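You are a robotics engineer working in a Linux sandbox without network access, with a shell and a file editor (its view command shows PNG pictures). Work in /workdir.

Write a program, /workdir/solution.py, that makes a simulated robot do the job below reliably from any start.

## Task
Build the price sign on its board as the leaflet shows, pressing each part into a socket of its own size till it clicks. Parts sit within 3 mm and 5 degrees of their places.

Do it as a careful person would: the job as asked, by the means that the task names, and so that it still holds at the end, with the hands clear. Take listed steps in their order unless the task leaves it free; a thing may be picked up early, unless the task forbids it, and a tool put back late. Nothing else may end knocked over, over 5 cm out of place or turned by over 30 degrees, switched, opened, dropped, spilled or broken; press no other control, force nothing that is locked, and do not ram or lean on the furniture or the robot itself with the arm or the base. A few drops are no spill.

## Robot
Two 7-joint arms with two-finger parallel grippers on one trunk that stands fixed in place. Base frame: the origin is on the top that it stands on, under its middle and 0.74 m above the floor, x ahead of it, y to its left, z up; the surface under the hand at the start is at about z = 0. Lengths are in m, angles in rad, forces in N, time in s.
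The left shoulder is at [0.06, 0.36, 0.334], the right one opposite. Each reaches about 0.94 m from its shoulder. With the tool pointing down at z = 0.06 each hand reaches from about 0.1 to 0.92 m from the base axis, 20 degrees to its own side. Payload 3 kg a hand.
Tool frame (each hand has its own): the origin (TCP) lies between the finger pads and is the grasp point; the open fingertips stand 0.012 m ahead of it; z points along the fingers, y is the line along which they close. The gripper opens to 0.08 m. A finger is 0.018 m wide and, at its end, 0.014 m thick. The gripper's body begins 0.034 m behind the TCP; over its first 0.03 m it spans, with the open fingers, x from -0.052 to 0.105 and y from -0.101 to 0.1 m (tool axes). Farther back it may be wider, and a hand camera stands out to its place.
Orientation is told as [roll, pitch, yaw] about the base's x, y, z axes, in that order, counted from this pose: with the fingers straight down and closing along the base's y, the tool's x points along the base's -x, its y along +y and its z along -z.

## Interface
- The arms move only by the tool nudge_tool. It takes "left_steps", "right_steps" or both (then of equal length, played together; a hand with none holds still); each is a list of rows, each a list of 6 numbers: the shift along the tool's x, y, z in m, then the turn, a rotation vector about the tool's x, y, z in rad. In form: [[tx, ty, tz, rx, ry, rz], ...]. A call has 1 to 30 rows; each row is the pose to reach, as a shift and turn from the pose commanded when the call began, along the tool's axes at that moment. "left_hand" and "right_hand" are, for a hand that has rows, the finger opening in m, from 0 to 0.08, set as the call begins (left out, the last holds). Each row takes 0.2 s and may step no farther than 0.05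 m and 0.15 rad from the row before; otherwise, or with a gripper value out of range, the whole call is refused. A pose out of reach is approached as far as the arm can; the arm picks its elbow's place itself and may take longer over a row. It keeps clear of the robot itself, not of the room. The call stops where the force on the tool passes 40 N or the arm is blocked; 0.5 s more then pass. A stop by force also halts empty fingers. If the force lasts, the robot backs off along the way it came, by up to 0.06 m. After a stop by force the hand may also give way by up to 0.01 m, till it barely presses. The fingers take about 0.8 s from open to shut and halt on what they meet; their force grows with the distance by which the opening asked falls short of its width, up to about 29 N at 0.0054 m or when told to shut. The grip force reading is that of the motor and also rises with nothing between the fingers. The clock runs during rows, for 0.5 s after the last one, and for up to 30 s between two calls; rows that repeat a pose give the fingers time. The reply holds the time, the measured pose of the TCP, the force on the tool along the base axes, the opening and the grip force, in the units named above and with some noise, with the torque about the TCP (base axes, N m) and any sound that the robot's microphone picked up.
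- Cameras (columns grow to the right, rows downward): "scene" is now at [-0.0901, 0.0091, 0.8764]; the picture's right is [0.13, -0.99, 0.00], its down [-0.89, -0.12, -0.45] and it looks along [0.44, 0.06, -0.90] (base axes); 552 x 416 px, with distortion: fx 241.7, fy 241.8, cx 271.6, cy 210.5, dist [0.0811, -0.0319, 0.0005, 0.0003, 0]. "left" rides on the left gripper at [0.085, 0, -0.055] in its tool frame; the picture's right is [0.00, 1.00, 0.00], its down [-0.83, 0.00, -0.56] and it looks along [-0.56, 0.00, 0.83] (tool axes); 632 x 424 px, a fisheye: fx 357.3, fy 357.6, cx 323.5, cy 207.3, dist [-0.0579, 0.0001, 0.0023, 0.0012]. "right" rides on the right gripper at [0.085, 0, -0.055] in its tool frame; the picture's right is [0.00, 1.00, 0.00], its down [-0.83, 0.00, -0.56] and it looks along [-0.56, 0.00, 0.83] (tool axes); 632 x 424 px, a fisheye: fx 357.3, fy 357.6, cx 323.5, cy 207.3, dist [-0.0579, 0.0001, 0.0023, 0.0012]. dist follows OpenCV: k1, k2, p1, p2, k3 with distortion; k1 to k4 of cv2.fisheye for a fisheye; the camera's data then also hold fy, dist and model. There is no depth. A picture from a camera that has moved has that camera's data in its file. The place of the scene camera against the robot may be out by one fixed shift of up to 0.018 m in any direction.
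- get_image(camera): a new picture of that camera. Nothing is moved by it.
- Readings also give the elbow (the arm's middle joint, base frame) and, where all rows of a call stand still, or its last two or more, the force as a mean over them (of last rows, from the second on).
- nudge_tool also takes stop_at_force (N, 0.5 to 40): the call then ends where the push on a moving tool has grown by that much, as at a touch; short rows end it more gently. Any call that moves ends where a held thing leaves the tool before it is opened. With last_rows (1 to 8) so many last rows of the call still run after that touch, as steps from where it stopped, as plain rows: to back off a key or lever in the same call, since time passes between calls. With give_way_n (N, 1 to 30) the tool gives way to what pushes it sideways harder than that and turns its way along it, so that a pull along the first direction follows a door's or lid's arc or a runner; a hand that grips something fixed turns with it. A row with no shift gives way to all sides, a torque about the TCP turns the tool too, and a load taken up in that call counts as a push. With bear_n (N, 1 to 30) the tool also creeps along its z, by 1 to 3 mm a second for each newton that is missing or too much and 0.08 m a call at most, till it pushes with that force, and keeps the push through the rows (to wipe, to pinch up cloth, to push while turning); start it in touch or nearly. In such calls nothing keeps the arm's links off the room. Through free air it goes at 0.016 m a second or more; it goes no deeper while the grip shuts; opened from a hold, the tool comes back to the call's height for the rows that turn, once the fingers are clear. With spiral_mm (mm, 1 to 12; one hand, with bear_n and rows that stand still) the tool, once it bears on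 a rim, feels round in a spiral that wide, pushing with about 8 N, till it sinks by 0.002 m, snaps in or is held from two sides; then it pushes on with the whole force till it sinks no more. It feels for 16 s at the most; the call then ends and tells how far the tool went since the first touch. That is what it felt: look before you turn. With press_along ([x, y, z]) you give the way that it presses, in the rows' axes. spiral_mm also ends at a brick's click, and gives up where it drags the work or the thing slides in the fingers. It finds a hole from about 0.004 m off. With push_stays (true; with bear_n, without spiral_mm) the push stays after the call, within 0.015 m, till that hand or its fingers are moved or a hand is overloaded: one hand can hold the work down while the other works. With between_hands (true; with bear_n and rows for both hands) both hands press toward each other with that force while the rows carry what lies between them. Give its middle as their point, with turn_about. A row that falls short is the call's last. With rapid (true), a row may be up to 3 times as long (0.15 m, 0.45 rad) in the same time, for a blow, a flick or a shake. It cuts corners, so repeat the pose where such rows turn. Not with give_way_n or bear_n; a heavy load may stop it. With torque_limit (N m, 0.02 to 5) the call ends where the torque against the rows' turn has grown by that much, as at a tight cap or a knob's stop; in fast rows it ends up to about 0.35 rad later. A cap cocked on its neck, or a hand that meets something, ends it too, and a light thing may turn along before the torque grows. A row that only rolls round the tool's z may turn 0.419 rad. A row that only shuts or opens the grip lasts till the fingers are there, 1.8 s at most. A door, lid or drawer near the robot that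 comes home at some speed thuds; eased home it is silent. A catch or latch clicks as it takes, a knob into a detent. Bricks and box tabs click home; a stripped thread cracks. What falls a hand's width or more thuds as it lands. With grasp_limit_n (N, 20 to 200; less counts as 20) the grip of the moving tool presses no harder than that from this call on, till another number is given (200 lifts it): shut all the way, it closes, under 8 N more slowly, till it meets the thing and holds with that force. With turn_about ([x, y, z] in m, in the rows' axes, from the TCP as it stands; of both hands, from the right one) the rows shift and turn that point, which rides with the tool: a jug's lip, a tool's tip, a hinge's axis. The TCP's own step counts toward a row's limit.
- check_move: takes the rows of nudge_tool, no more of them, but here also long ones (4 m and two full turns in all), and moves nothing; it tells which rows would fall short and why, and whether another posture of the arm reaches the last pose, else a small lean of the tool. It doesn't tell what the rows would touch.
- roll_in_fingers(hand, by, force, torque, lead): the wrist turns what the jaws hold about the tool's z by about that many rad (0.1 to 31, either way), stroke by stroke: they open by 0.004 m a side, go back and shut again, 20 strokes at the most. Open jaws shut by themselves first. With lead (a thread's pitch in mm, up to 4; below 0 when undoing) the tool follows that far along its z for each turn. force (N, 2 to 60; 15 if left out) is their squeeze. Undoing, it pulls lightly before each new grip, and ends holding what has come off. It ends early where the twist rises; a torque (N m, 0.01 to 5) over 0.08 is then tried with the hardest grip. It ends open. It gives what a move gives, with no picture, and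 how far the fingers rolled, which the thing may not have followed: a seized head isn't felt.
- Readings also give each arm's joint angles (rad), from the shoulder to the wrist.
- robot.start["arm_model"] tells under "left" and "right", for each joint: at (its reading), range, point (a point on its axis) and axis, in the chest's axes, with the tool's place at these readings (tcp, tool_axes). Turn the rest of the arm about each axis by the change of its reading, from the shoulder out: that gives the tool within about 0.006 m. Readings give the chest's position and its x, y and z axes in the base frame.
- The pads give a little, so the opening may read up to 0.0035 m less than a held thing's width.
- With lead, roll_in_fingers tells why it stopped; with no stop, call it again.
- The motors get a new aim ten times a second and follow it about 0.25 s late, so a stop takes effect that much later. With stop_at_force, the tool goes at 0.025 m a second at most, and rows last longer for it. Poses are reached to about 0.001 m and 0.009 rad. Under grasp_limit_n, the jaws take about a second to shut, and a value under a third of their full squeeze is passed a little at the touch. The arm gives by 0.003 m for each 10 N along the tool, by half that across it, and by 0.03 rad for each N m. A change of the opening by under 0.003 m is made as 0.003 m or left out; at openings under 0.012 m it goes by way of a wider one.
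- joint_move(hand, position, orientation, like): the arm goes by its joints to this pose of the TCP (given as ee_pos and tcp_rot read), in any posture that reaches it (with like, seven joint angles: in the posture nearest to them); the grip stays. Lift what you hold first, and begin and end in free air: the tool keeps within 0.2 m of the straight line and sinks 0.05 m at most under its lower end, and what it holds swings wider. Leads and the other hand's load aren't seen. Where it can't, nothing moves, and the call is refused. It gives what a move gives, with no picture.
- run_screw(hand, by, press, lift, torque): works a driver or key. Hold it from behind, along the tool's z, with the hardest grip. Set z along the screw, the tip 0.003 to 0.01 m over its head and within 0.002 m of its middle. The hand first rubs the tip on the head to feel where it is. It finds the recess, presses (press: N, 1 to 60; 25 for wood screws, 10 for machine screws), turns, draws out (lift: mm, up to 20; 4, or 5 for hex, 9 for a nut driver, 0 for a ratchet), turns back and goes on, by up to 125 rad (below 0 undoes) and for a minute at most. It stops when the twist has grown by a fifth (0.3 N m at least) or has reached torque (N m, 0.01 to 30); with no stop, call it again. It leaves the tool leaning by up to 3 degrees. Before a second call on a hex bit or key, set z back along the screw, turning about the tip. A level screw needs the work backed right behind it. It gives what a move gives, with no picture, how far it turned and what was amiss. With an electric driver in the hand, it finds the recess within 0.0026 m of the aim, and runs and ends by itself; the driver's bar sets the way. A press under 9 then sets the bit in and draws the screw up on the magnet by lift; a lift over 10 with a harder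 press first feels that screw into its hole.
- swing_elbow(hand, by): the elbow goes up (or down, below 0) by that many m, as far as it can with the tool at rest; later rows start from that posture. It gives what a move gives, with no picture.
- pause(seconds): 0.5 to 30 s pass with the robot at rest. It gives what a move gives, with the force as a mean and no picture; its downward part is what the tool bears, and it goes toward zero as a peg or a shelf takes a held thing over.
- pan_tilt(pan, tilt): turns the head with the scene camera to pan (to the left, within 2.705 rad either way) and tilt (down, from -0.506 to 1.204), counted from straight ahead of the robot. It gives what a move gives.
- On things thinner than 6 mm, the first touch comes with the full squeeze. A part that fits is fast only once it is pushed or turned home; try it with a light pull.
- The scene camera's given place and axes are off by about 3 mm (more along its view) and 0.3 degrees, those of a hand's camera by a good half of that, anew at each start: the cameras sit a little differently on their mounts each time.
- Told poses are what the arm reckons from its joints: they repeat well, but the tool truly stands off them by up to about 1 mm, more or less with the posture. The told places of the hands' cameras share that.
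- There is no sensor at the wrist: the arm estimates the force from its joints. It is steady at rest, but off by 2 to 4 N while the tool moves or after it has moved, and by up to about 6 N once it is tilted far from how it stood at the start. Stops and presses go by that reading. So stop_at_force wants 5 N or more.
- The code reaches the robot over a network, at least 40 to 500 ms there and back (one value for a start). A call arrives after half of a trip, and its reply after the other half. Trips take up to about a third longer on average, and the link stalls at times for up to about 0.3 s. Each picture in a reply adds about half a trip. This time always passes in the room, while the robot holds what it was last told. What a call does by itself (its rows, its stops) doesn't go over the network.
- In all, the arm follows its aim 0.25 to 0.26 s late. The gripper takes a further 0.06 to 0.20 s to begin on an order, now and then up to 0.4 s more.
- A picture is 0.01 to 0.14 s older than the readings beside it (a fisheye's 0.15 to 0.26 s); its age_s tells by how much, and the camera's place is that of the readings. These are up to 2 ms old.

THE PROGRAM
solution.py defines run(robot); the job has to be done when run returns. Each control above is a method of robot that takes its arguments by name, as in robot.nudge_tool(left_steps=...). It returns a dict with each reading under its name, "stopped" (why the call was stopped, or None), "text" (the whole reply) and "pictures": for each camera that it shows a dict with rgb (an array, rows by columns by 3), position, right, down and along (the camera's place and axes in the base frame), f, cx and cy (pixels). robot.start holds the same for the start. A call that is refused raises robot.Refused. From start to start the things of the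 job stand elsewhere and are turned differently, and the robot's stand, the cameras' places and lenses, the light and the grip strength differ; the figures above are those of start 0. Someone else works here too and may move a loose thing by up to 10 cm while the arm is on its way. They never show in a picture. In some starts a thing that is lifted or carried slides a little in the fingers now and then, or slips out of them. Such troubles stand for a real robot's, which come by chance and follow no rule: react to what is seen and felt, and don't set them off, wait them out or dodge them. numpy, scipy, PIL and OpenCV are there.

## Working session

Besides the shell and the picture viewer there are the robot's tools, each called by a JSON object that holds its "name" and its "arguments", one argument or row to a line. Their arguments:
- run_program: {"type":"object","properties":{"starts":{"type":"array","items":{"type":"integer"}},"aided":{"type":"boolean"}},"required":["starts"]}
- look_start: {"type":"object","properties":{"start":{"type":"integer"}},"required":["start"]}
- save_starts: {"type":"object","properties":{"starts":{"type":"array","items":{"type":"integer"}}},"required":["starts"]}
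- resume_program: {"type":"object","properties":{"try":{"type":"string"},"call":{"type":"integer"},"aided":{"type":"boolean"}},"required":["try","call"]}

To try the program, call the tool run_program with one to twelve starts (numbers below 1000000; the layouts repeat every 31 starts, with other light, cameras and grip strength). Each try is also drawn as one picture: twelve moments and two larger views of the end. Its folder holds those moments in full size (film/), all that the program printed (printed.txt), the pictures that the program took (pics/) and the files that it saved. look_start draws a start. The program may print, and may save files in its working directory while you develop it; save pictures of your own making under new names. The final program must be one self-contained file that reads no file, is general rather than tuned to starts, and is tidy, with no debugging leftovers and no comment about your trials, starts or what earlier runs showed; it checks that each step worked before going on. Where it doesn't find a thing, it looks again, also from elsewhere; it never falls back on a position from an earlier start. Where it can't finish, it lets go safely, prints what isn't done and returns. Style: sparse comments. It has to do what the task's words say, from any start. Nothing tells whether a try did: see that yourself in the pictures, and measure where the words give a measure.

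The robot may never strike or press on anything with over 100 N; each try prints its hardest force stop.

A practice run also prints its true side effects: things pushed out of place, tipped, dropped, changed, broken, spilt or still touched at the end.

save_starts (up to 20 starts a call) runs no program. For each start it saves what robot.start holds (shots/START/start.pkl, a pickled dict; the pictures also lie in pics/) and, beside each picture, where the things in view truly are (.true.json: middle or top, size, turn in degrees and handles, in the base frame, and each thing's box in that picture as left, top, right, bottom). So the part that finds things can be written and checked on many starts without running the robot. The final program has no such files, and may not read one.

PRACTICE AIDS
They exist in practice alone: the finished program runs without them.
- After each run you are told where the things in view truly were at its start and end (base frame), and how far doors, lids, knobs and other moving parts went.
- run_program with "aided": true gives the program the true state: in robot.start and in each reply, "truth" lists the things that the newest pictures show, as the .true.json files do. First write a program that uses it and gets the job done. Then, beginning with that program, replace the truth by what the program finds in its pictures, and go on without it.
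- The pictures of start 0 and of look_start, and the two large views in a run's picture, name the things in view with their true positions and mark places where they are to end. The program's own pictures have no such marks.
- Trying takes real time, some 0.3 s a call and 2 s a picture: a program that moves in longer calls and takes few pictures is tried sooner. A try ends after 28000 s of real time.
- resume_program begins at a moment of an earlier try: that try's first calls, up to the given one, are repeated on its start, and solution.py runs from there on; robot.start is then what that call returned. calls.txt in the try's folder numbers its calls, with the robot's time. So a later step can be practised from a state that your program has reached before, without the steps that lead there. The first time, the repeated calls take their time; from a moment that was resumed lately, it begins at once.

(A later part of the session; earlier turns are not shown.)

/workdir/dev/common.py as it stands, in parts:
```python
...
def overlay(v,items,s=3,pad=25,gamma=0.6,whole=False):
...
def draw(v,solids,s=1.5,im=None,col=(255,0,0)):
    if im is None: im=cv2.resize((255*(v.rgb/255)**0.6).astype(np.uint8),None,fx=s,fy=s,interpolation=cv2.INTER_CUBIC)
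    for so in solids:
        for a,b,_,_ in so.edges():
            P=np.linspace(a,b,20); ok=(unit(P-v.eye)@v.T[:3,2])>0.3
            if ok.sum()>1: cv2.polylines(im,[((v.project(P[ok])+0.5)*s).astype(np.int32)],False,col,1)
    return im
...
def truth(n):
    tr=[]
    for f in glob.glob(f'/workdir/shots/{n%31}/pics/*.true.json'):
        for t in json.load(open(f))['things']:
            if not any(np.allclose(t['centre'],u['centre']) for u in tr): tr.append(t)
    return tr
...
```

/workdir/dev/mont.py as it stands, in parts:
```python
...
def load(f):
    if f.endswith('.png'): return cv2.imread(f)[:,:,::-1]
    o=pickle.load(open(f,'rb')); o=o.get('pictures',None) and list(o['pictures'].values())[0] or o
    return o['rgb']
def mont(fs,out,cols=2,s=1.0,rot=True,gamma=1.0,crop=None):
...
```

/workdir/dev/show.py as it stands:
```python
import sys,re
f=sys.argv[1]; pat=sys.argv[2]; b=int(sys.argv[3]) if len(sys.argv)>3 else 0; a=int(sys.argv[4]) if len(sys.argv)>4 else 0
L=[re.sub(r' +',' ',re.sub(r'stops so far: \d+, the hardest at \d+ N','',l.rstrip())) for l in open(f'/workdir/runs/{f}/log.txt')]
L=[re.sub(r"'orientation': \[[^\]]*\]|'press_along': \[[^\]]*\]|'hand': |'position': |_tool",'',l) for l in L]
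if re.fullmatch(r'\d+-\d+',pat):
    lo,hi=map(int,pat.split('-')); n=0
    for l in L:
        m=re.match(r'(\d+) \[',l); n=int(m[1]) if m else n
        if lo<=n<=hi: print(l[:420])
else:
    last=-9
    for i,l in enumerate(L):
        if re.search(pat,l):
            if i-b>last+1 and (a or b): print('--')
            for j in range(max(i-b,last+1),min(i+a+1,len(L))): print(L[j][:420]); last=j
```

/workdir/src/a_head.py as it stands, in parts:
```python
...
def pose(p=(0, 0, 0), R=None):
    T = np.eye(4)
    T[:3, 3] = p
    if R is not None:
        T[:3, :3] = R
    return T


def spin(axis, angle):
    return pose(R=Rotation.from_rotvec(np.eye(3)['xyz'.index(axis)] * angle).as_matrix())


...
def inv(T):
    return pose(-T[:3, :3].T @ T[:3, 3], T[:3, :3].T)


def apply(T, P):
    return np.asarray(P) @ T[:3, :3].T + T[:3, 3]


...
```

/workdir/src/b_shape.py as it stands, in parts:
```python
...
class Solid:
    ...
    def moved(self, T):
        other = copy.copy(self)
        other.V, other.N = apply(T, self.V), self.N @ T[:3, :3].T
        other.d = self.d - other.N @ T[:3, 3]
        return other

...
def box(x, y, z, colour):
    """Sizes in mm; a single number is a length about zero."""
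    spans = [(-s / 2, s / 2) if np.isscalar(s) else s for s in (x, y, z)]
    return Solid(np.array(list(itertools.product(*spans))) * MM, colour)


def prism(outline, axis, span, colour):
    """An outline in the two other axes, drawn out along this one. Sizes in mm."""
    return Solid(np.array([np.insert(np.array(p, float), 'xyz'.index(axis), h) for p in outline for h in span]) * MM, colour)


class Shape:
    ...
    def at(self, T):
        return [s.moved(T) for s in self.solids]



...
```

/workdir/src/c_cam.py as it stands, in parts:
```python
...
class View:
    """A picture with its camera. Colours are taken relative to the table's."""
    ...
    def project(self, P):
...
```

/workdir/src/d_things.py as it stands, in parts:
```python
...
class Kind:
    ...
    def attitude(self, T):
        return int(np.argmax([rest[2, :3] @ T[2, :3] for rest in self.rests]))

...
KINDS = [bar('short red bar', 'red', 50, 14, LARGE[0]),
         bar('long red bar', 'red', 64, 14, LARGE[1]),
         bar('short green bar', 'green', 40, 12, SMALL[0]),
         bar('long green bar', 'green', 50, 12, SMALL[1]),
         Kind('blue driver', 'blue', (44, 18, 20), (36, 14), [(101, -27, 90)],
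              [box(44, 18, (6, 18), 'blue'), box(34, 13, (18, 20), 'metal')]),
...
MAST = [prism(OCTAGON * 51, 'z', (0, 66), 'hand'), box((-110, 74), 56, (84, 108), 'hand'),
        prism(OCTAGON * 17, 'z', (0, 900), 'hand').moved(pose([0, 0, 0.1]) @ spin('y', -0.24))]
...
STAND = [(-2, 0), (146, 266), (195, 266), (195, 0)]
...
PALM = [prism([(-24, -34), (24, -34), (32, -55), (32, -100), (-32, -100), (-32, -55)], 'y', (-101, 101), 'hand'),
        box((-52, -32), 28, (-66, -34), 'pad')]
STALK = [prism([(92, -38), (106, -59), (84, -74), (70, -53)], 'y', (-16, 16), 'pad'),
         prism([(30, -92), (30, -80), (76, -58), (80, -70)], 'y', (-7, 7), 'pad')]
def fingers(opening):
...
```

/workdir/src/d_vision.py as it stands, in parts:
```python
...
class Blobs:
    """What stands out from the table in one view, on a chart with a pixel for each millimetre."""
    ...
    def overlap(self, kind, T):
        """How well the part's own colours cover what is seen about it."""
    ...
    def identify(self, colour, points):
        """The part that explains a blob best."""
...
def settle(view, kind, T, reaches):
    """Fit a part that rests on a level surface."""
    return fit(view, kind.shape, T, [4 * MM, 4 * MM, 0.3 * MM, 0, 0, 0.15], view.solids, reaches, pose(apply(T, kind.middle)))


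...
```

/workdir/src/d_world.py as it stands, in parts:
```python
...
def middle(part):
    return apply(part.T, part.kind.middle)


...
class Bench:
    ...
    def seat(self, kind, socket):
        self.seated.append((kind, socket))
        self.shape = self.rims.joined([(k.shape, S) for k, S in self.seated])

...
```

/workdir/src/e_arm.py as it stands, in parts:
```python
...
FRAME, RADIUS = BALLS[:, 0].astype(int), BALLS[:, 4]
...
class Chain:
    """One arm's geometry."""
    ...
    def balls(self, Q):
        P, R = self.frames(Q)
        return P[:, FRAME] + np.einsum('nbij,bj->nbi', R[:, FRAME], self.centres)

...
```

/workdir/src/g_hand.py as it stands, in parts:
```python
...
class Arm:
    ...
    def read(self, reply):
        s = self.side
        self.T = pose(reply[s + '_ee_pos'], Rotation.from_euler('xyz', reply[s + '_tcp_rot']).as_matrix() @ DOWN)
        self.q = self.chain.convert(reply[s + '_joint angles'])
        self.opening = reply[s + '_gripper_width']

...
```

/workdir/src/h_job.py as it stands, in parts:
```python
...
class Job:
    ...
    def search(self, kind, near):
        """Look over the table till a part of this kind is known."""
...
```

```bash
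cd /workdir && cat >> dev/common.py <<'E'
def dview(f):
    d=pickle.load(open(f,'rb')); so=[];B=[]
    for side,q in d['q'].items():
        c=Chain(side); own=side==d['side']; T=d['tools'][side]
        so+=[s.moved(T) for s in fingers(d['opening'][side])+PALM+([] if own else STALK)]; B.append(np.c_[c.balls(q)[0],RADIUS][FRAME<(6 if own else 8)])
    return View(d['pic'],d['T'],so,np.vstack(B)),d
def vfile(run,n): return glob.glob(f'/workdir/runs/{run}/v{n:04d}_*.pkl')[0]
def bench_of(d):
    b=Bench(); b.board,b.leaflet=d['board'],d['leaflet']; b.stands=[prism(STAND,'y',(-228,228),'white').moved(b.leaflet)]
    for k,S in d['seated']: b.seat(KINDS[k],[s for s in KINDS[k].sockets if np.allclose(s,S)][0])
    return b
def pp(p): return f'{p.kind.name}/{p.kind.attitude(p.T)} {middle(p) * 1e3} {np.degrees(np.arctan2(p.T[1, 0], p.T[0, 0])):.0f} s={p.score:.2f}'
E
cat dev/mont.py; cat > dev/pics.py <<'E'
from common import *
ims=[]
for a in sys.argv[1:]:
    if '_' in a: run=a; continue
    v,d=dview(vfile(run,int(a))); im=(255*(v.rgb/255)**0.8).astype(np.uint8).copy(); cv2.putText(im,a,(5,20),0,0.7,(255,255,0),2); ims.append(im)
n=3 if len(ims)>4 else 2
while len(ims)%n: ims.append(ims[0]*0)
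cv2.imwrite('/workdir/dev/m0.png',np.vstack([np.hstack(ims[i:i+n]) for i in range(0,len(ims),n)])[...,::-1])
E
python3 dev/pics.py 017_start28 218 493 501 504 508 519 640 017_start6 503 396
```

```text
import sys,pickle,cv2,numpy as np,glob
def load(f):
    if f.endswith('.png'): return cv2.imread(f)[:,:,::-1]
    o=pickle.load(open(f,'rb')); o=o.get('pictures',None) and list(o['pictures'].values())[0] or o
    return o['rgb']
def mont(fs,out,cols=2,s=1.0,rot=True,gamma=1.0,crop=None):
    ims=[]
    for f in fs:
        im=load(f) if isinstance(f,str) else f
        if crop: im=im[crop[1]:crop[3],crop[0]:crop[2]]
        if rot: im=im[::-1,::-1]
        im=(255*(im/255.)**gamma).astype(np.uint8)
        ims.append(cv2.resize(im,None,fx=s,fy=s,interpolation=cv2.INTER_CUBIC))
    h=max(i.shape[0] for i in ims);w=max(i.shape[1] for i in ims)
    ims=[np.pad(i,((0,h-i.shape[0]),(0,w-i.shape[1]),(0,0))) for i in ims]
    while len(ims)%cols: ims.append(ims[0]*0)
    cv2.imwrite(out,np.vstack([np.hstack(ims[i:i+cols]) for i in range(0,len(ims),cols)])[:,:,::-1])
```

View /workdir/dev/m0.png

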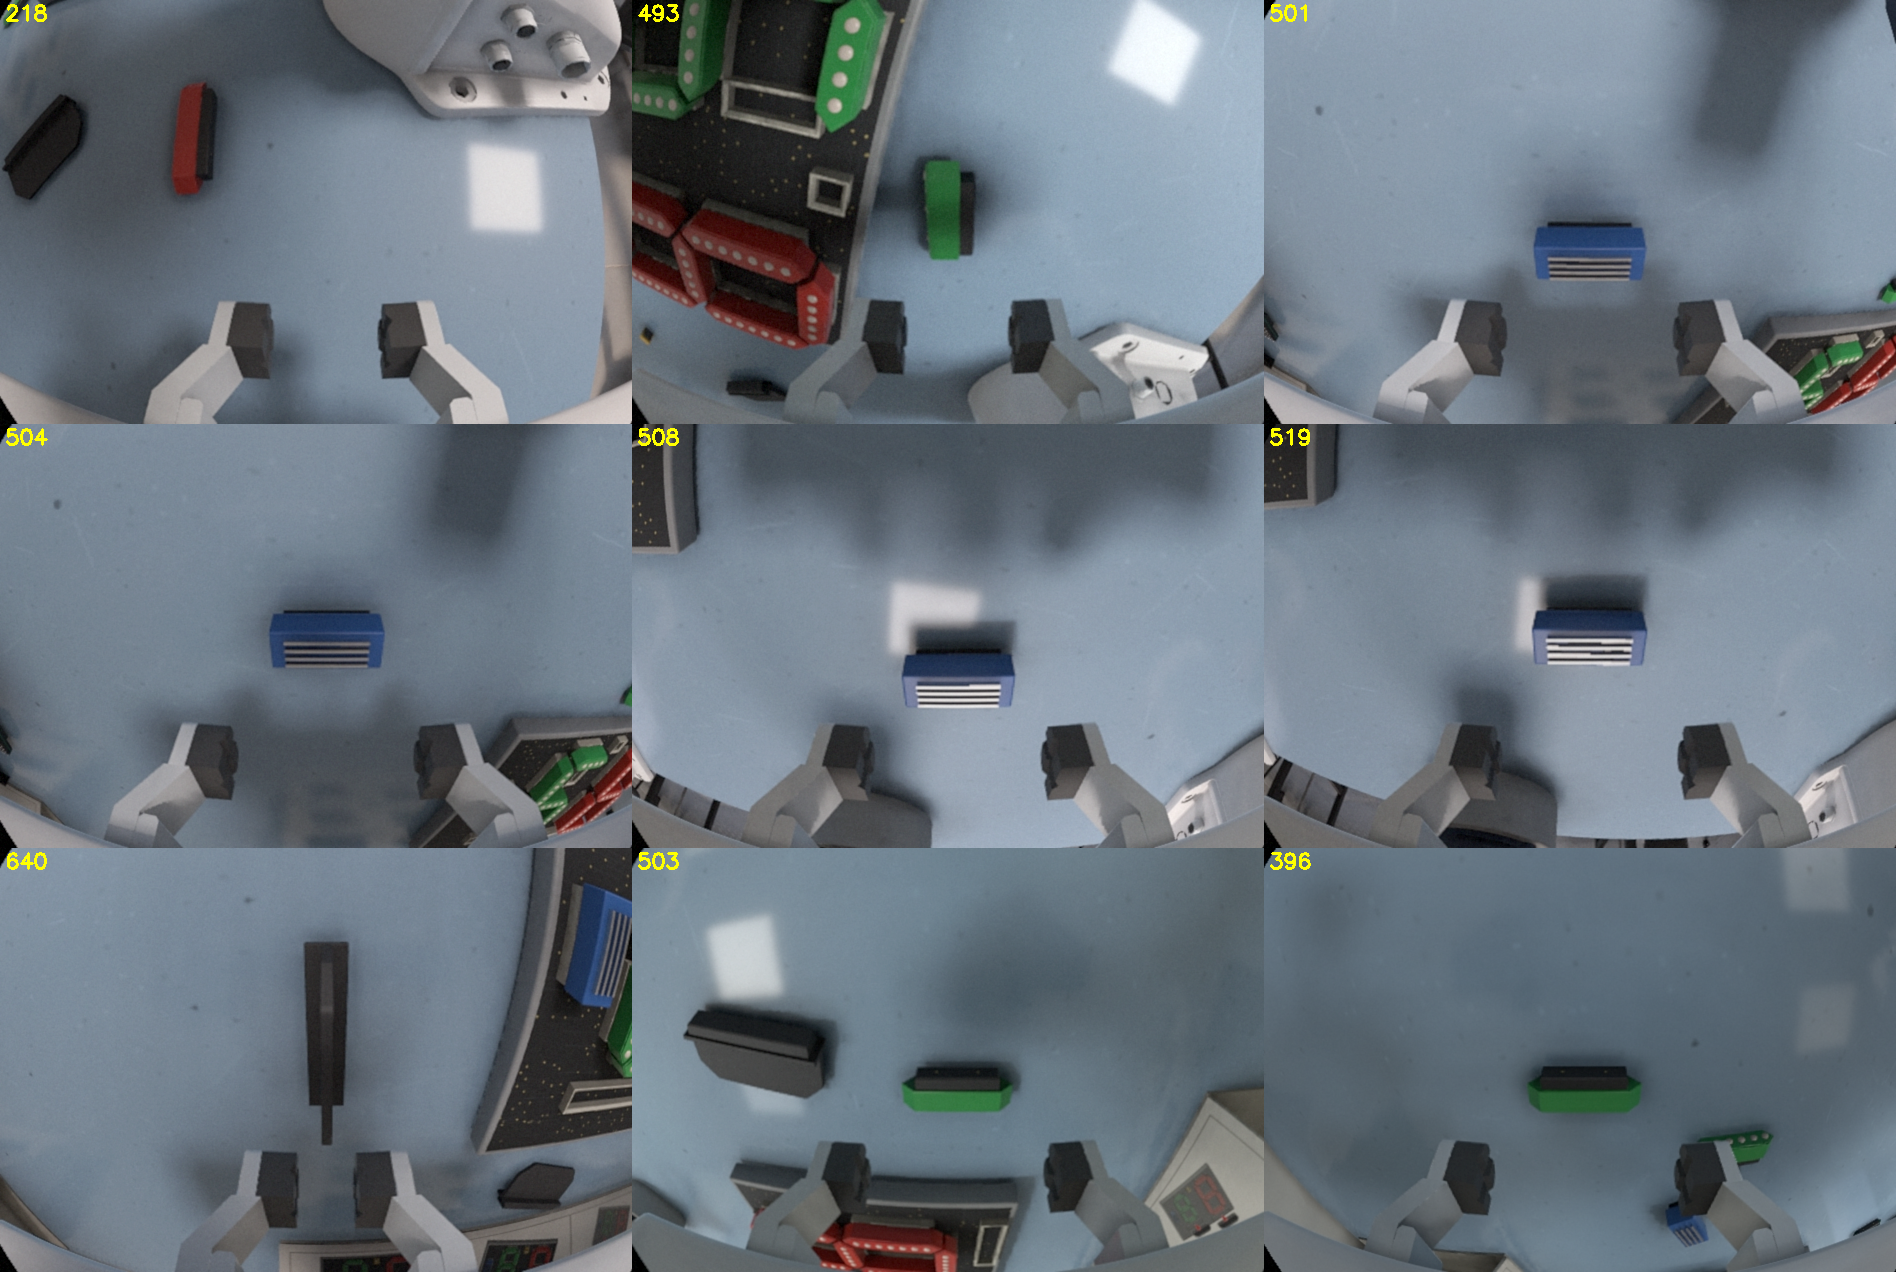

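```bash
cd /workdir && cat > dev/t9.py <<'E'
from common import *
ims=[]
for n in (501,504,508,519):
    v,d=dview(vfile('017_start28',n)); b=bench_of(d); k=KINDS[4]
    print([t for t in d['truth'] if 'driver' in t['name']])
    T=pose([0.178,-0.043,0])@spin('z',np.radians(99))@k.rests[1]
    f=settle(v,k,T,(8,5,3,2,2)); print(n,f.score,f.count,f.T[:3,3]*1e3)
    bl=Blobs(v,np.array([0.178,-0.043,0]),0.11,MAST); print([(c,len(P),(p:=bl.identify(c,P)) and pp(p)) for c,P,_ in bl], bl.overlap(k,f.T))
    ims.append(overlay(v,[(k.shape,f.T,v.solids)],s=3,pad=15)); ims.append(np.dstack([bl.masks['black']*255,bl.shown*60,bl.masks['blue']*255]).astype(np.uint8)[110:230,110:230].repeat(2,0).repeat(2,1))
mont(ims,'dev/m0.png',cols=4,rot=False)
E
python3 dev/t9.py
```

```text
[]
501 0.6628806439421723 190 [177.73 -42.53  -0.29]
[('blue', 1483, 'blue driver/1 [177.91 -42.5    9.33] 99 s=0.63'), ('black', 1229, None)] 0.9121447028423773
[]
504 0.46703853596118067 190 [176.77 -42.81  -0.31]
[('blue', 1350, 'blue driver/0 [177.94 -42.67   8.04] -81 s=0.50'), ('black', 864, None)] 0.9257142857142857
[]
508 0.5978343179208961 190 [178.33 -42.51   0.12]
[('blue', 608, 'blue driver/0 [189.16 -40.49   9.28] -79 s=0.25')] 0.42587601078167114
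[]
519 0.5672904353594657 190 [178.44 -42.26   0.02]
[('blue', 475, 'blue driver/0 [189.96 -42.11   8.8 ] -80 s=0.29'), ('black', 467, None), ('black', 169, None)] 0.3582089552238806
```

View /workdir/dev/m0.png

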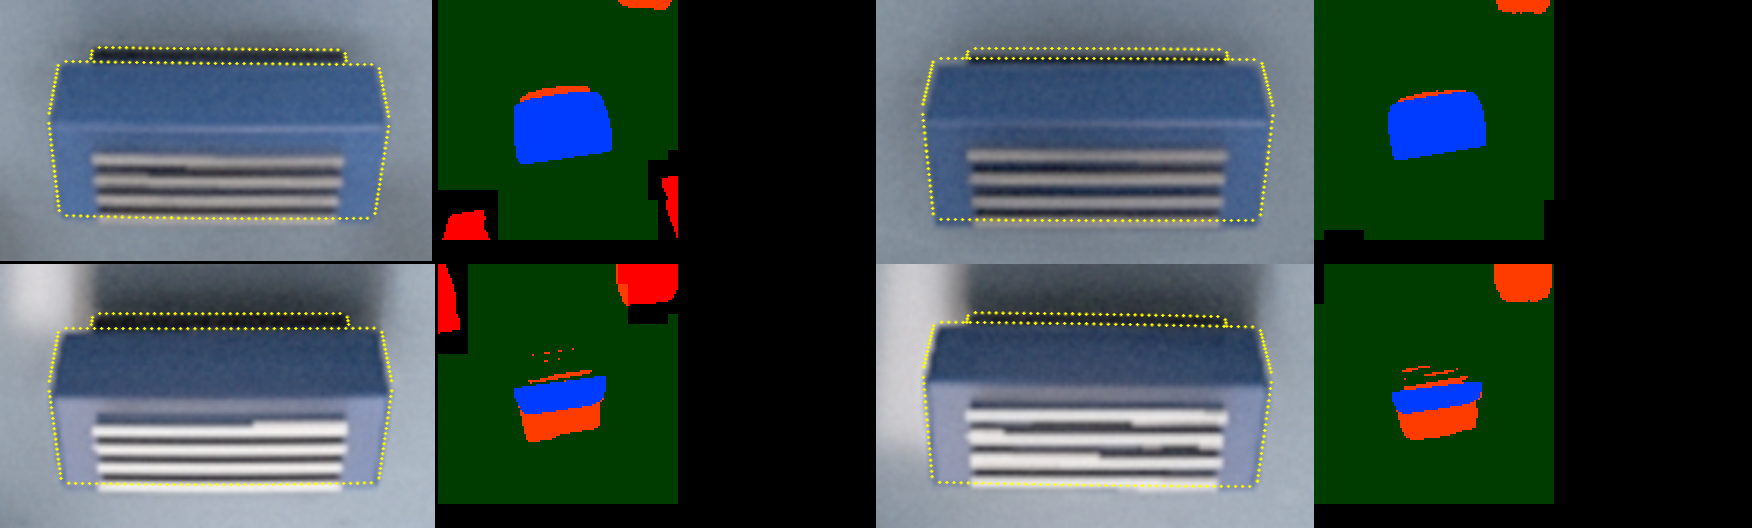

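```bash
cd /workdir && cat > dev/t9.py <<'E'
from common import *
ims=[]; k=KINDS[4]
for n in (501,504,508,519):
    v,d=dview(vfile('017_start28',n))
    T=pose([0.1779,-0.0425,0])@spin('z',np.radians(99))@k.rests[1]
    so=[box(36,14,(0,6),'black'),box(44,18,(6,18),'blue'),box(34,13,(18,20),'metal')]
    im=draw(v,[s.moved(T) for s in so],s=5); c=(v.project(apply(T,k.middle))*5).astype(int); ims.append(im[c[1]-220:c[1]+220,c[0]-340:c[0]+340])
    print(apply(inv(T),v.eye))
mont(ims,'dev/m0.png',cols=2,rot=False)
print([t for n in range(31) for t in truth(n) if 'driver' in t['name']][0])
E
python3 dev/t9.py
```

```text
[-0.    0.1   0.12]
[-0.    0.08  0.13]
[ 0.   -0.1   0.12]
[ 0.   -0.08  0.13]
{'name': 'blue driver', 'centre': [0.539, -0.319, 0.01], 'size': [0.018, 0.044, 0.02], 'yaw': 1.0, 'tilt': 0, 'foot_top_z': [0.0, 0.02], 'box': [340, 154, 353, 160]}
```

View /workdir/dev/m0.png

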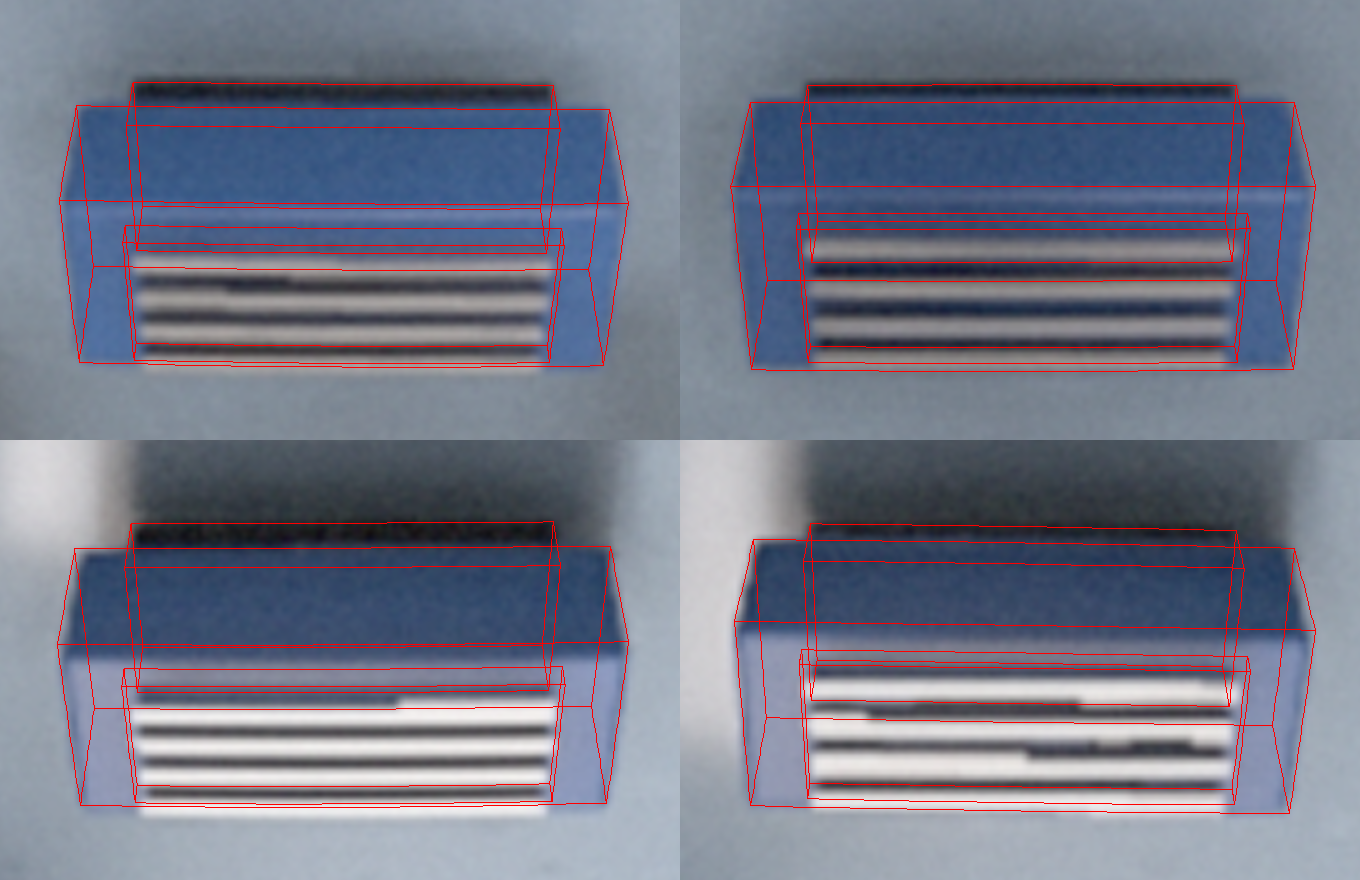

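```bash
cd /workdir && python3 dev/show.py 017_start28 578-660 | grep -v REFUSED | grep -v 'joint_move' | cut -c1-250 | sed 's/q=\[[^]]*\]//' | head -110
```

```text
578 [1549] get_image {'camera': 'left'} ->
 # note (0.3s) visor/0 [312.18 482.17 4.82] -138 s=0.69 | loose 4 strays 4
579 [1551] nudge {'left_steps': '2 rows to [ 1.16 -2.01 27.08 0.57 1.65 -2.95]'} -> t=1131.5 p=[324.5 468.9 44.5]  F=[-0.8, 1.1, 0.1] w=0.08 g=0.1 
580 [1553] nudge {'left_steps': '2 rows to [ 0.22 0.21 29.5 0.76 1.65 -3.93]', 'stop_at_force': 12} -> t=1133.6 p=[328.3 463.8 16.4]  F=[-0.8, 0.6, 0.6] w=0.08 g=0.1 
581 [1553] nudge {'left_steps': '1 rows to [-0.69 -0.37 0.71 0.57 1.65 -2.95]'} -> t=1134.7 p=[328. 464.9 15.3]  F=[-0.5, 0.2, 0.2] w=0.08 g=0.0 
582 [1556] nudge {'left_steps': '5 rows to [0. 0. 0. 0. 0. 0.]', 'left_hand': 0.0} -> t=1136.7 p=[328. 464.9 15.3]  F=[-0.4, 0.2, 0.6] w=0.0673 g=42.1 
583 [1558] nudge {'left_steps': '3 rows to [ 0.93 0.19 -56.2 0.64 -7.36 6.86]'} -> t=1138.2 p=[321.2 472.6 70.7]  F=[-0.4, 1.4, -1.5] w=0.0673 g=41.5 
 # meetings (0.3s) 4.55420098960529
586 [1570] nudge {'right_steps': '3 rows to [0. 0. 0. 0. 0. 0.]', 'right_hand': 0.016} -> t=1146.6 p=[ 546.3 -261.5 407.2]  F=[0.6, -0.3, -0.7] w=0.0159 g=0.0 
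588 [1575] get_image {'camera': 'right'} ->
 # locate (1.2s) 0.72 n=167 [ 1. 0.29 -0.75 -31.03 -17.52 -0.27]
589 [1578] nudge {'right_steps': '1 rows to [ -0.72 2.55 20.76 29.22 -17.4 -2.4 ]'} -> t=1152.3 p=[311.4 -37.2 166.6]  F=[-0.8, -0.7, -2.4] w=0.0159 g=0.1 
590 [1581] nudge {'right_steps': '2 rows to [ 0.05 -0.52 41.97 2.14 2.3 -0.45]', 'stop_at_force': 12} -> t=1154.9 p=[291.7 -12.7 138.7]  F=[-1.2, -0.1, -3.2] w=0.0159 g=0.1 
591 [1583] nudge {'right_steps': '5 rows to [0. 0. 0. 0. 0. 0.]', 'right_hand': 0.0} -> t=1157.0 p=[291.6 -12.5 139.1]  F=[-2.0, 0.1, -1.8] w=0.0035 g=42.3 
592 [1585] nudge {'left_steps': '3 rows to [0. 0. 0. 0. 0. 0.]', 'left_hand': 0.08} -> t=1158.7 p=[275.8 5.1 126.7]  F=[0.7, 0.3, 0.9] w=0.08 g=0.1 
593 [1587] nudge {'right_steps': '2 rows to [ 0. -0. -40. 0. 0. 0.]'} -> t=1159.9 p=[310.9 -35.6 164.9]  F=[0.4, -0.6, -3.5] w=0.0035 g=42.1 
594 [1589] get_image {'camera': 'right'} ->
 # locate (0.8s) 0.70 n=139 [ 1.22 0.04 -1.04 10.74 -19.13 5.41]
600 [1613] get_image {'camera': 'right'} ->
 # fit_board (0.6s) 0.77 n=819 [-0.31 -0.55 -0.03 0.71 3.39 0.24]
 # locate (1.0s) 0.99 n=38 [ -2.7 0.19 5.88 -3.92 145.39 -4.27]
601 [1619] nudge {'right_steps': '2 rows to [ -0.53 -0.08 25.77 -4.87 -147.31 -3.44]'} -> t=1179.0 p=[378.5 155.9 61.3]  F=[1.6, 1.0, -0.2] w=0.0035 g=42.0 
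602 [1621] nudge {'right_steps': '1 rows to [ 1.45 0.84 15.6 -0.1 -2.24 4.26]', 'stop_at_force': 12} -> t=1180.5 p=[378.1 156.7 45.3]  F=[1.6, 1.7, -0.6] w=0.0035 g=42.4 
603 [1623] get_image {'camera': 'right'} ->
 # fit_board (0.5s) 0.77 n=572 [ 0.28 0.48 0.14 -1.26 0.98 -5.31]
 # locate (0.0s) 0.96 n=18 [-0.06 0.01 0.47 -0.16 3.25 -0.27]
604 [1626] nudge {'right_steps': '1 rows to [ 1.16 0.09 1.87 5.19 4.72 -1.42]'} -> t=1182.6 p=[377.7 155.9 44.6]  F=[-0.1, 1.8, 1.8] w=0.0035 g=42.2 
605 [1653] nudge {'right_steps': '3 rows to [0. 0. 0. 0. 0. 0.]', 'bear_n': 25, , 'spiral_mm': 3} -> t=1199.9 p=[378.1 156.5 41.5]  F=[0.1, -1.6, 4.2] w=0.0035 g=41.8 the right tool went since the first touch
 # push (0.0s) False
606 [1656] nudge {'right_steps': '2 rows to [ -4.11 0.2 -39.79 0. 0. 0. ]'} -> t=1201.1 p=[377.6 156.8 79.6]  F=[1.5, 0.1, -0.4] w=0.0035 g=41.6 
 # mount TROUBLE ('the visor did not go into its socket',)
609 [1663] nudge {'right_steps': '2 rows to [-0.27 0.17 30.31 -2.7 0.73 -0.53]'} -> t=1206.2 p=[386.3 -3.2 43.1]  F=[0.8, 0.5, -0.4] w=0.0035 g=42.2 
610 [1665] nudge {'right_steps': '2 rows to [ 0.04 -0.62 25.02 4.3 -2.27 -0.51]', 'stop_at_force': 8} -> t=1208.2 p=[389. -4. 24.2]  F=[2.3, 0.7, 2.7] w=0.0035 g=42.1 stopped in row 2 (right hand): the force on 
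611 [1666] nudge {'right_steps': '3 rows to [0. 0. 0. 0. 0. 0.]', 'right_hand': 0.016} -> t=1209.9 p=[388.9 -3.9 24.1]  F=[2.0, 0.4, 2.0] w=0.0165 g=0.0 
612 [1667] nudge {'right_steps': '3 rows to [ 0. 0. -55.45 0. 0. 0. ]'} -> t=1211.3 p=[381.3 -3.5 78.6]  F=[0.7, 1.8, 0.8] w=0.0165 g=0.1 
613 [1669] get_image {'camera': 'right'} ->
 # note (0.2s) visor/1 [374.52 -4.15 20.39] -179 s=0.41 | loose 4 strays 4
 # seating_grips (0.0s) left [0.41]
 # seating_grips (0.0s) right [0.49]
 # choose (0.0s) ==== left cost 0.59 visor/1 [374.52 -4.15 20.39] -179 s=0.41 spot None
617 [1678] nudge {'left_steps': '3 rows to [0. 0. 0. 0. 0. 0.]', 'left_hand': 0.016} -> t=1225.1 p=[374.3 -3.9 76.8]  F=[-0.9, 0.5, -0.8] w=0.0157 g=0.1 
618 [1680] get_image {'camera': 'left'} ->
 # note (0.2s) visor/1 [377.44 -3.46 20.38] -179 s=0.48 | loose 4 strays 4
619 [1681] nudge {'left_steps': '2 rows to [-3.25 0.35 24.91 2. -4. 2.32]'} -> t=1227.2 p=[378.2 -4. 52. ]  F=[-0.4, 0.0, 1.3] w=0.0157 g=0.1 
620 [1682] nudge {'left_steps': '2 rows to [ 0.96 0.6 30.12 -2.02 7. -4.68]', 'stop_at_force': 12} -> t=1229.3 p=[377.2 -3.6 21.4]  F=[-0.4, -0.4, 0.9] w=0.0157 g=0.0 
621 [1684] nudge {'left_steps': '5 rows to [0. 0. 0. 0. 0. 0.]', 'left_hand': 0.0} -> t=1231.3 p=[377.1 -3.7 21.6]  F=[-0.4, -0.4, 1.1] w=0.0035 g=42.2 
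622 [1686] nudge {'left_steps': '3 rows to [ -0.07 0.24 -55.28 -0. -5. 0.32]'} -> t=1232.8 p=[376.6 -3.5 77.3]  F=[-0.6, 1.3, 0.1] w=0.0035 g=42.1 
625 [1692] get_image {'camera': 'left'} ->
 # fit_board (0.3s) 0.74 n=528 [ 0.4 -1.45 -0.83 -5.38 -2.48 5.15]
 # locate (1.2s) 0.81 n=74 [ 0.59 -0.84 5.67 -23.25 -11.8 -1.7 ]
626 [1696] nudge {'left_steps': '2 rows to [ -0.23 1.21 26.39 21.23 -13.85 -5.71]'} -> t=1239.7 p=[406.2 264.1 59.1]  F=[1.0, 0.5, 1.7] w=0.0035 g=42.7 
627 [1700] nudge {'left_steps': '1 rows to [-0.39 0.22 15.69 6.24 0.19 -1.89]', 'stop_at_force': 12} -> t=1241.6 p=[406.3 264.9 45.2]  F=[0.4, 0.7, 3.3] w=0.0035 g=42.3 stopped in row 1 (left hand): the force
628 [1702] get_image {'camera': 'left'} ->
 # fit_board (0.2s) 0.81 n=363 [-0.23 0.38 -0.36 -6.21 -0.31 -1.42]
 # locate (0.0s) 0.89 n=44 [ 0.19 -0.06 0.76 -1.2 -12.83 3.95]
629 [1704] nudge {'left_steps': '1 rows to [ 0.2 -0.33 4.51 -3.4 -5.44 6.61]'} -> t=1243.4 p=[406.4 264.8 44.8]  F=[-4.6, 0.9, 17.1] w=0.0035 g=42.2 
630 [1706] nudge {'left_steps': '2 rows to [ -1.12 -1.04 -39.97 0. 0. 0. ]'} -> t=1244.7 p=[406.8 265.2 80.3]  F=[1.9, 0.6, -1.2] w=0.0035 g=41.8 
 # mount TROUBLE ('the visor did not go into its socket',)
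633 [1718] nudge {'left_steps': '2 rows to [-0.43 -0.16 29.84 1.52 -3.55 2.58]'} -> t=1252.9 p=[359.9 -3.6 41.4]  F=[-0.5, 1.6, -0.3] w=0.0035 g=41.8 
634 [1720] nudge {'left_steps': '2 rows to [ 0.37 0.34 24.8 0.47 1.4 0.47]', 'stop_at_force': 8} -> t=1254.9 p=[359.7 -3.9 22.8]  F=[-1.4, 1.2, 1.7] w=0.0035 g=41.9 stopped in row 2 (left hand): the force on th
635 [1721] nudge {'left_steps': '3 rows to [0. 0. 0. 0. 0. 0.]', 'left_hand': 0.016} -> t=1256.6 p=[359.7 -3.9 22.7]  F=[-1.3, 0.8, 0.5] w=0.0165 g=0.0 
636 [1723] nudge {'left_steps': '3 rows to [ 0. 0. -55.03 0. 0. 0. ]'} -> t=1258.1 p=[360.9 -4.3 77.4]  F=[-0.5, 0.8, 0.0] w=0.0165 g=0.1 
637 [1724] get_image {'camera': 'left'} ->
 # note (0.3s) visor/1 [359.63 -3.09 20.67] -180 s=0.62 | loose 4 strays 4
 # seating_grips (0.1s) left [0.41]
 # seating_grips (0.0s) right [0.49]
 # choose (0.1s) ==== left cost 0.78 visor/1 [359.63 -3.09 20.67] -180 s=0.62 spot None
640 [1731] get_image {'camera': 'left'} ->
 # note (0.2s) visor/1 [344.6 -3.18 20.23] -180 s=0.52 | loose 4 strays 4
 # mount TROUBLE ('the visor is not where it was', array([ 0.36, -0. , 0.02]))
643 [1740] nudge {'right_steps': '3 rows to [0. 0. 0. 0. 0. 0.]', 'right_hand': 0.08} -> t=1275.6 p=[422.6 39.2 184.2]  F=[1.4, 1.3, -1.0] w=0.08 g=0.0 
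644 [1742] get_image {'camera': 'right'} ->
 # fit_board (0.4s) 0.76 n=864 [-0.12 -0.3 0.24 5.79 5.11 -2.68]
 # note (0.2s) visor/1 [349.65 -3.67 21.01] -180 s=0.89 | loose 4 strays 4
 # seating_grips (0.0s) left [0.41]
 # seating_grips (0.0s) right [0.49]
 # choose (0.0s) ==== right cost 1.25 visor/1 [349.65 -3.67 21.01] -180 s=0.89 spot None
646 [1748] nudge {'right_steps': '3 rows to [0. 0. 0. 0. 0. 0.]', 'right_hand': 0.016} -> t=1281.7 p=[349.6 -3.5 77.8]  F=[1.8, 1.9, -0.1] w=0.0159 g=0.0 
647 [1749] get_image {'camera': 'right'} ->
 # note (0.2s) visor/1 [343.35 -3.77 20.45] -180 s=0.51 | loose 4 strays 4
648 [1751] nudge {'right_steps': '2 rows to [ 6.2 -0.26 25.87 2. -2. 3.67]'} -> t=1284.0 p=[343.4 -3.9 51.3]  F=[1.3, 2.2, 1.0] w=0.0159 g=0.1 
649 [1752] nudge {'right_steps': '2 rows to [-0.01 0.07 29.35 2. -2. 3.67]', 'stop_at_force': 12} -> t=1286.0 p=[343.1 -3.9 21.8]  F=[3.3, 1.6, -0.9] w=0.0159 g=0.1 
650 [1754] nudge {'right_steps': '5 rows to [0. 0. 0. 0. 0. 0.]', 'right_hand': 0.0} -> t=1288.1 p=[343. -4. 21.8]  F=[3.4, 1.7, -0.7] w=0.0035 g=42.0 
651 [1756] nudge {'right_steps': '3 rows to [ -0.46 0.12 -55.15 -2. 2. -3.33]'} -> t=1289.6 p=[343. -4.4 77.1]  F=[0.4, -0.2, -1.2] w=0.0035 g=41.9 
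653 [1762] get_image {'camera': 'right'} ->
 # fit_board (0.6s) 0.77 n=804 [-0.17 1.01 0.08 -0.86 4.17 1.93]
 # locate (0.0s) 0.89 n=42 [ 0.95 0.04 4.79 -1.78 -54.8 0.78]
654 [1766] nudge {'right_steps': '2 rows to [ -0.09 -1.46 24.7 5.73 -52.8 -1.22]'} -> t=1294.9 p=[378.1 156.2 60.6]  F=[0.6, 2.2, 0.4] w=0.0035 g=42.2 
655 [1768] nudge {'right_steps': '1 rows to [ 0.31 0.51 15.01 -3.36 1.19 -2.16]', 'stop_at_force': 12} -> t=1296.4 p=[377. 157. 45.7]  F=[0.4, 0.0, 1.3] w=0.0035 g=42.4 
656 [1770] get_image {'camera': 'right'} ->
 # fit_board (0.4s) 0.69 n=611 [-0.22 -0.25 0.08 -0.31 3.95 -3.74]
 # locate (0.1s) 0.00 n=0 [0. 0. 0. 0. 0. 0.]
657 [1774] nudge {'right_steps': '1 rows to [ 0.4 -0.25 2.55 -3.15 1.2 1.57]'} -> t=1298.6 p=[377.5 156.9 44. ]  F=[0.3, -1.8, 5.4] w=0.0035 g=42.8 
658 [1807] nudge {'right_steps': '3 rows to [0. 0. 0. 0. 0. 0.]', 'bear_n': 25, , 'spiral_mm': 3} -> t=1315.8 p=[377.4 149.2 39.6]  F=[1.4, 0.4, 2.7] w=0.0035 g=41.4 stopped in row 3 (right hand): it sank and b
 # push (0.0s) True
659 [1809] nudge {'right_steps': '3 rows to [0. 0. 0. 0. 0. 0.]', 'right_hand': 0.013} -> t=1317.5 p=[377.4 149.2 39.6]  F=[0.7, 0.5, 2.0] w=0.0133 g=0.1 
660 [1810] nudge {'right_steps': '2 rows to [ 0.31 0. -45. 0. 0. 0. ]'} -> t=1318.7 p=[377.6 149. 84.4]  F=[0.9, -0.3, 0.3] w=0.0133 g=0.1 
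```

```bash
cd /workdir && cat > dev/t9.py <<'E'
from common import *
ims=[]; k=KINDS[6]
def crop(v,T,s=3):
    im=draw(v,k.shape.at(T),s=s); uv=v.project(apply(T,k.shape.V))*s; lo=np.maximum(uv.min(0)-30,0).astype(int); hi=(uv.max(0)+30).astype(int)
    raw=cv2.resize((255*(v.rgb/255)**0.6).astype(np.uint8),None,fx=s,fy=s,interpolation=cv2.INTER_CUBIC)
    return np.hstack([raw[lo[1]:hi[1],lo[0]:hi[0]],im[lo[1]:hi[1],lo[0]:hi[0]]])
for n in (640,647):
    v,d=dview(vfile('017_start28',n)); T=pose([0.34965,-0.00367,0])@spin('z',np.pi)@k.rests[1]
    f=settle(v,k,T,(8,5,3,2,2)); print(n,f.score,f.count,f.T[:3,3]*1e3); ims.append(crop(v,T,2.5))
for n in (588,594):
    v,d=dview(vfile('017_start28',n)); s=[s for s in d['load'] if d['load'][s]][0]; T=d['tools'][s]@d['load'][s][1]
    ims.append(crop(v,T,2))
mont(ims,'dev/m0.png',cols=4,rot=False)
E
python3 dev/t9.py
```

```text
640 0.8012331401538239 227 [348.99  -3.17  -0.37]
647 0.8638893381217431 233 [350.24  -3.74  -0.4 ]
```

View /workdir/dev/m0.png

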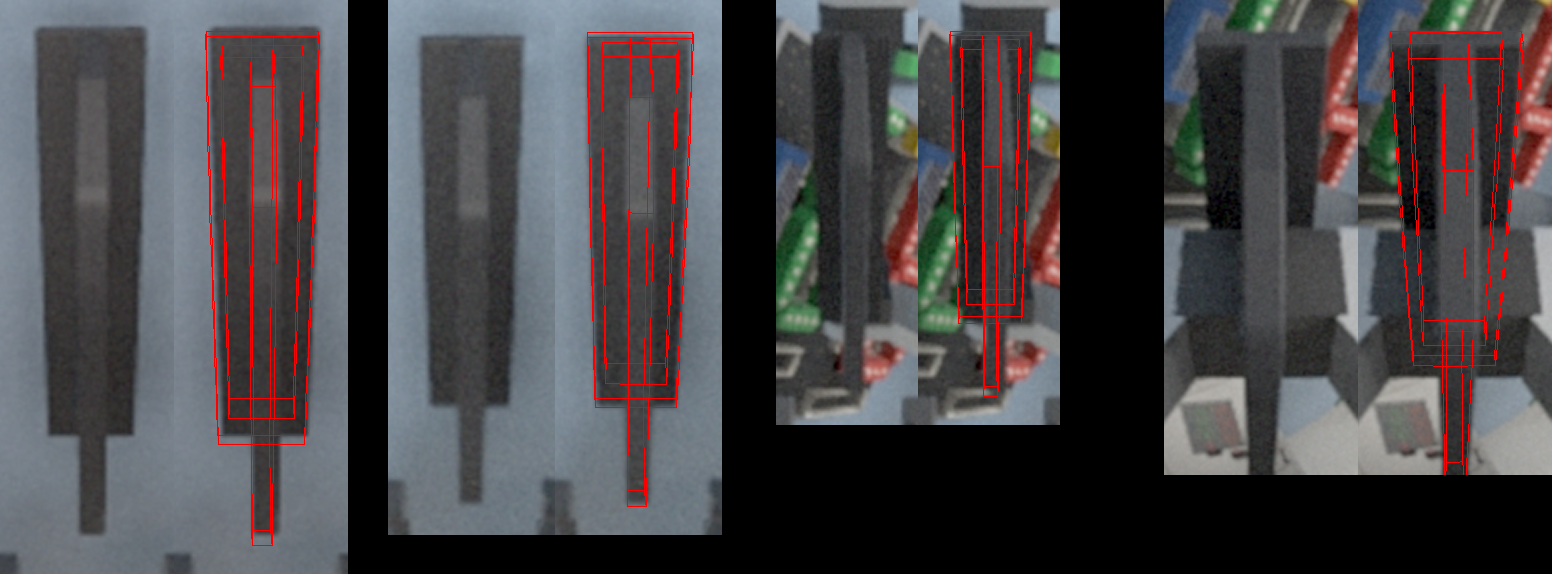

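```bash
cd /workdir && cat > dev/pushes.py <<'E'
import sys,re
for run in sys.argv[1:]:
    L=open(f'/workdir/runs/{run}/log.txt').read().split('\n'); t=0; kind=''
    for i,l in enumerate(L):
        m=re.search(r' t=([0-9.]+) p=\[([^\]]*)\]',l)
        k=re.search(r'==== \w+ cost \S+ (.*?)/',l); kind=k[1] if k else kind
        if 'bear_n' in l and m:
            p=[float(x) for x in m[2].split()]; d=[round(a-b,1) for a,b in zip(p,p0)]
            pr=[x.split()[-1] for x in L[i:i+9] if '# proud' in x]
            tail=l[l.index(' g='):]; w=re.search(r'went since the first touch: ([^;]*?mm[^;]*?)(;|\. |$)',tail)
            print(run[4:],l.split()[0],kind,'spiral' if 'spiral' in l else 'press',f'{float(m[1])-t:.1f}s',d,'SNAP' if 'snap' in tail else '----',pr,re.sub(r'stops so far.*?N|the \w+ tool went since the first touch','',tail)[7:150] if 'snap' not in tail or '-v' in sys.argv else '')
        if m: t=float(m[1]); p0=[float(x) for x in m[2].split()]
E
python3 dev/pushes.py 017_start4 017_start6 017_start28; grep -m1 -A0 bear_n runs/017_start4/log.txt | cut -c330-1200
```

```text
start4 47 short red bar spiral 3.9s [-0.8, 0.8, -7.4] SNAP ['-0.28'] 
start4 81 short red bar spiral 6.9s [-0.3, 0.4, -7.3] SNAP ['-0.33'] 
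start4 116 short red bar spiral 2.6s [-0.7, -0.8, -7.7] SNAP ['-0.24'] 
start4 147 long red bar spiral 3.4s [-0.6, -0.3, -8.0] SNAP ['-0.22'] 
start4 178 long red bar spiral 3.8s [-0.6, -0.4, -7.7] SNAP ['-0.18'] 
start4 209 long red bar spiral 2.7s [-0.3, 0.7, -7.8] SNAP ['-0.16'] 
start4 246 long red bar spiral 6.3s [-0.9, -0.5, -7.9] SNAP ['0.07'] 
start4 283 short green bar spiral 6.8s [-1.0, -0.8, -6.5] SNAP ['-0.57'] 
start4 317 short green bar spiral 5.7s [-1.8, -0.8, -7.6] SNAP ['-0.51'] 
start4 349 short green bar spiral 2.7s [-0.3, -0.4, -7.7] SNAP ['-0.48'] 
start4 379 long green bar spiral 2.5s [-0.1, -0.3, -7.9] SNAP ['-0.27'] 
start4 412 long green bar spiral 2.5s [-0.6, -0.1, -7.3] SNAP ['-0.15'] 
start4 448 long green bar spiral 3.0s [-0.4, 0.4, -7.7] SNAP ['-0.15'] 
start4 482 long green bar spiral 7.4s [0.7, -0.4, -6.5] SNAP ['-0.28'] 
start4 503 blue driver spiral 7.0s [-2.2, 0.3, -5.3] SNAP ['2.22'] 
start4 509 blue driver press 2.6s [0.1, -0.5, -3.5] ---- ['2.14']  
start4 543 yellow dot spiral 4.8s [-0.9, -0.8, -10.0] SNAP ['-0.73'] 
start4 573 visor spiral 3.6s [-0.1, -0.5, -2.9] SNAP ['None'] 
start6 47 short red bar spiral 8.5s [-1.8, 0.6, -8.1] SNAP ['-0.07'] 
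start6 78 short red bar spiral 6.8s [-0.8, -0.2, -8.0] SNAP ['-0.3'] 
start6 109 short red bar spiral 2.8s [-0.4, 1.3, -7.5] SNAP ['-0.26'] 
start6 141 long red bar spiral 3.0s [-0.6, -0.6, -8.1] SNAP ['-0.13'] 
start6 173 long red bar spiral 2.9s [-1.1, -0.2, -7.9] SNAP ['-0.04'] 
start6 225 long red bar spiral 8.0s [-0.4, -0.6, -7.9] SNAP ['-0.21'] 
start6 264 long red bar spiral 3.7s [-0.4, -1.2, -7.8] SNAP ['-0.18'] 
start6 295 short green bar spiral 3.0s [-0.2, 0.9, -7.5] SNAP ['-0.58'] 
start6 325 short green bar spiral 3.3s [-0.2, -0.9, -7.1] SNAP ['-0.64'] 
start6 359 short green bar spiral 3.2s [-0.4, -1.0, -7.5] SNAP ['-0.59'] 
start6 389 long green bar spiral 7.7s [-1.6, 0.0, -8.4] SNAP ['-0.12'] 
start6 432 long green bar spiral 6.4s [-1.2, 0.1, -8.0] SNAP ['0.15'] 
start6 467 long green bar spiral 6.6s [-0.7, -1.3, -8.8] SNAP ['-0.04'] 
start6 548 long green bar spiral 3.7s [-0.8, -0.2, -7.7] SNAP ['-0.11'] 
start6 568 blue driver spiral 6.2s [-2.3, 0.0, -9.8] SNAP ['1.94'] 
start6 574 blue driver press 2.8s [0.1, -0.7, -3.4] ---- ['1.88']  
start6 630 yellow dot spiral 4.3s [0.1, 1.8, -8.8] SNAP ['-0.56'] 
start6 666 visor spiral 4.0s [0.0, 1.5, -7.7] SNAP ['None'] 
start28 48 short red bar spiral 3.1s [0.3, -0.8, -7.2] SNAP ['-0.44'] 
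start28 80 short red bar spiral 3.1s [0.5, -0.7, -6.8] SNAP ['-0.03'] 
start28 112 short red bar spiral 3.1s [-0.1, -1.1, -7.7] SNAP ['-0.05'] 
start28 143 long red bar spiral 6.8s [-0.2, -1.6, -7.8] SNAP ['-0.22'] 
start28 176 long red bar spiral 3.5s [-0.9, -0.3, -8.1] SNAP ['-0.17'] 
start28 211 long red bar spiral 5.2s [0.4, -0.5, -7.2] SNAP ['0.12'] 
start28 265 long red bar spiral 5.9s [0.2, -0.4, -8.1] SNAP ['0.29'] 
start28 296 short green bar spiral 3.2s [-0.1, -1.4, -6.5] SNAP ['-0.63'] 
start28 332 short green bar spiral 3.8s [0.0, -2.2, -7.2] SNAP ['-0.47'] 
start28 366 short green bar spiral 3.0s [0.3, -1.5, -7.2] SNAP ['-0.49'] 
start28 401 long green bar spiral 6.6s [-0.2, 0.0, -6.9] SNAP ['-0.18'] 
start28 437 long green bar spiral 3.1s [0.0, -0.4, -7.1] SNAP ['-0.15'] 
start28 469 long green bar spiral 7.5s [-0.4, 1.2, -7.2] ---- ['-0.39']  stopped in row 3 (left hand): it sank and bears again, or is held from two sides; the commanded pose is now the measured one : [-0.0007, 0.001
start28 475 long green bar press 1.3s [-0.4, 0.5, -4.8] ---- ['-0.25'] stopped in row 3 (left hand): the force on the tool passed its limit at 40 N (the readings are from after the stop); the commanded pose is now 
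start28 479 long green bar press 1.3s [-0.1, 0.1, -3.7] ---- ['-0.1'] stopped in row 3 (left hand): the force on the tool passed its limit at 40 N (the readings are from after the stop); the commanded pose is now 
start28 539 blue driver spiral 2.9s [0.3, -1.0, -5.9] SNAP ['1.22'] 
start28 570 yellow dot spiral 8.0s [-0.8, 0.7, -7.9] SNAP ['-0.47'] 
start28 605 visor spiral 17.3s [0.4, 0.6, -3.1] ---- []   : [0.0004, 0.0008, -0.0026] 
start28 658 visor spiral 17.2s [-0.1, -7.7, -4.4] SNAP ['None'] 
ank and bears again, or is held from two sides; the commanded pose is now the measured one the left tool went since the first touch: [-0.0007, 0.0006, -0.0043] heard: snap stopped in row 3 (left hand): it sank and bears again, or is held from two sides; the commanded pose is now the measured one
```

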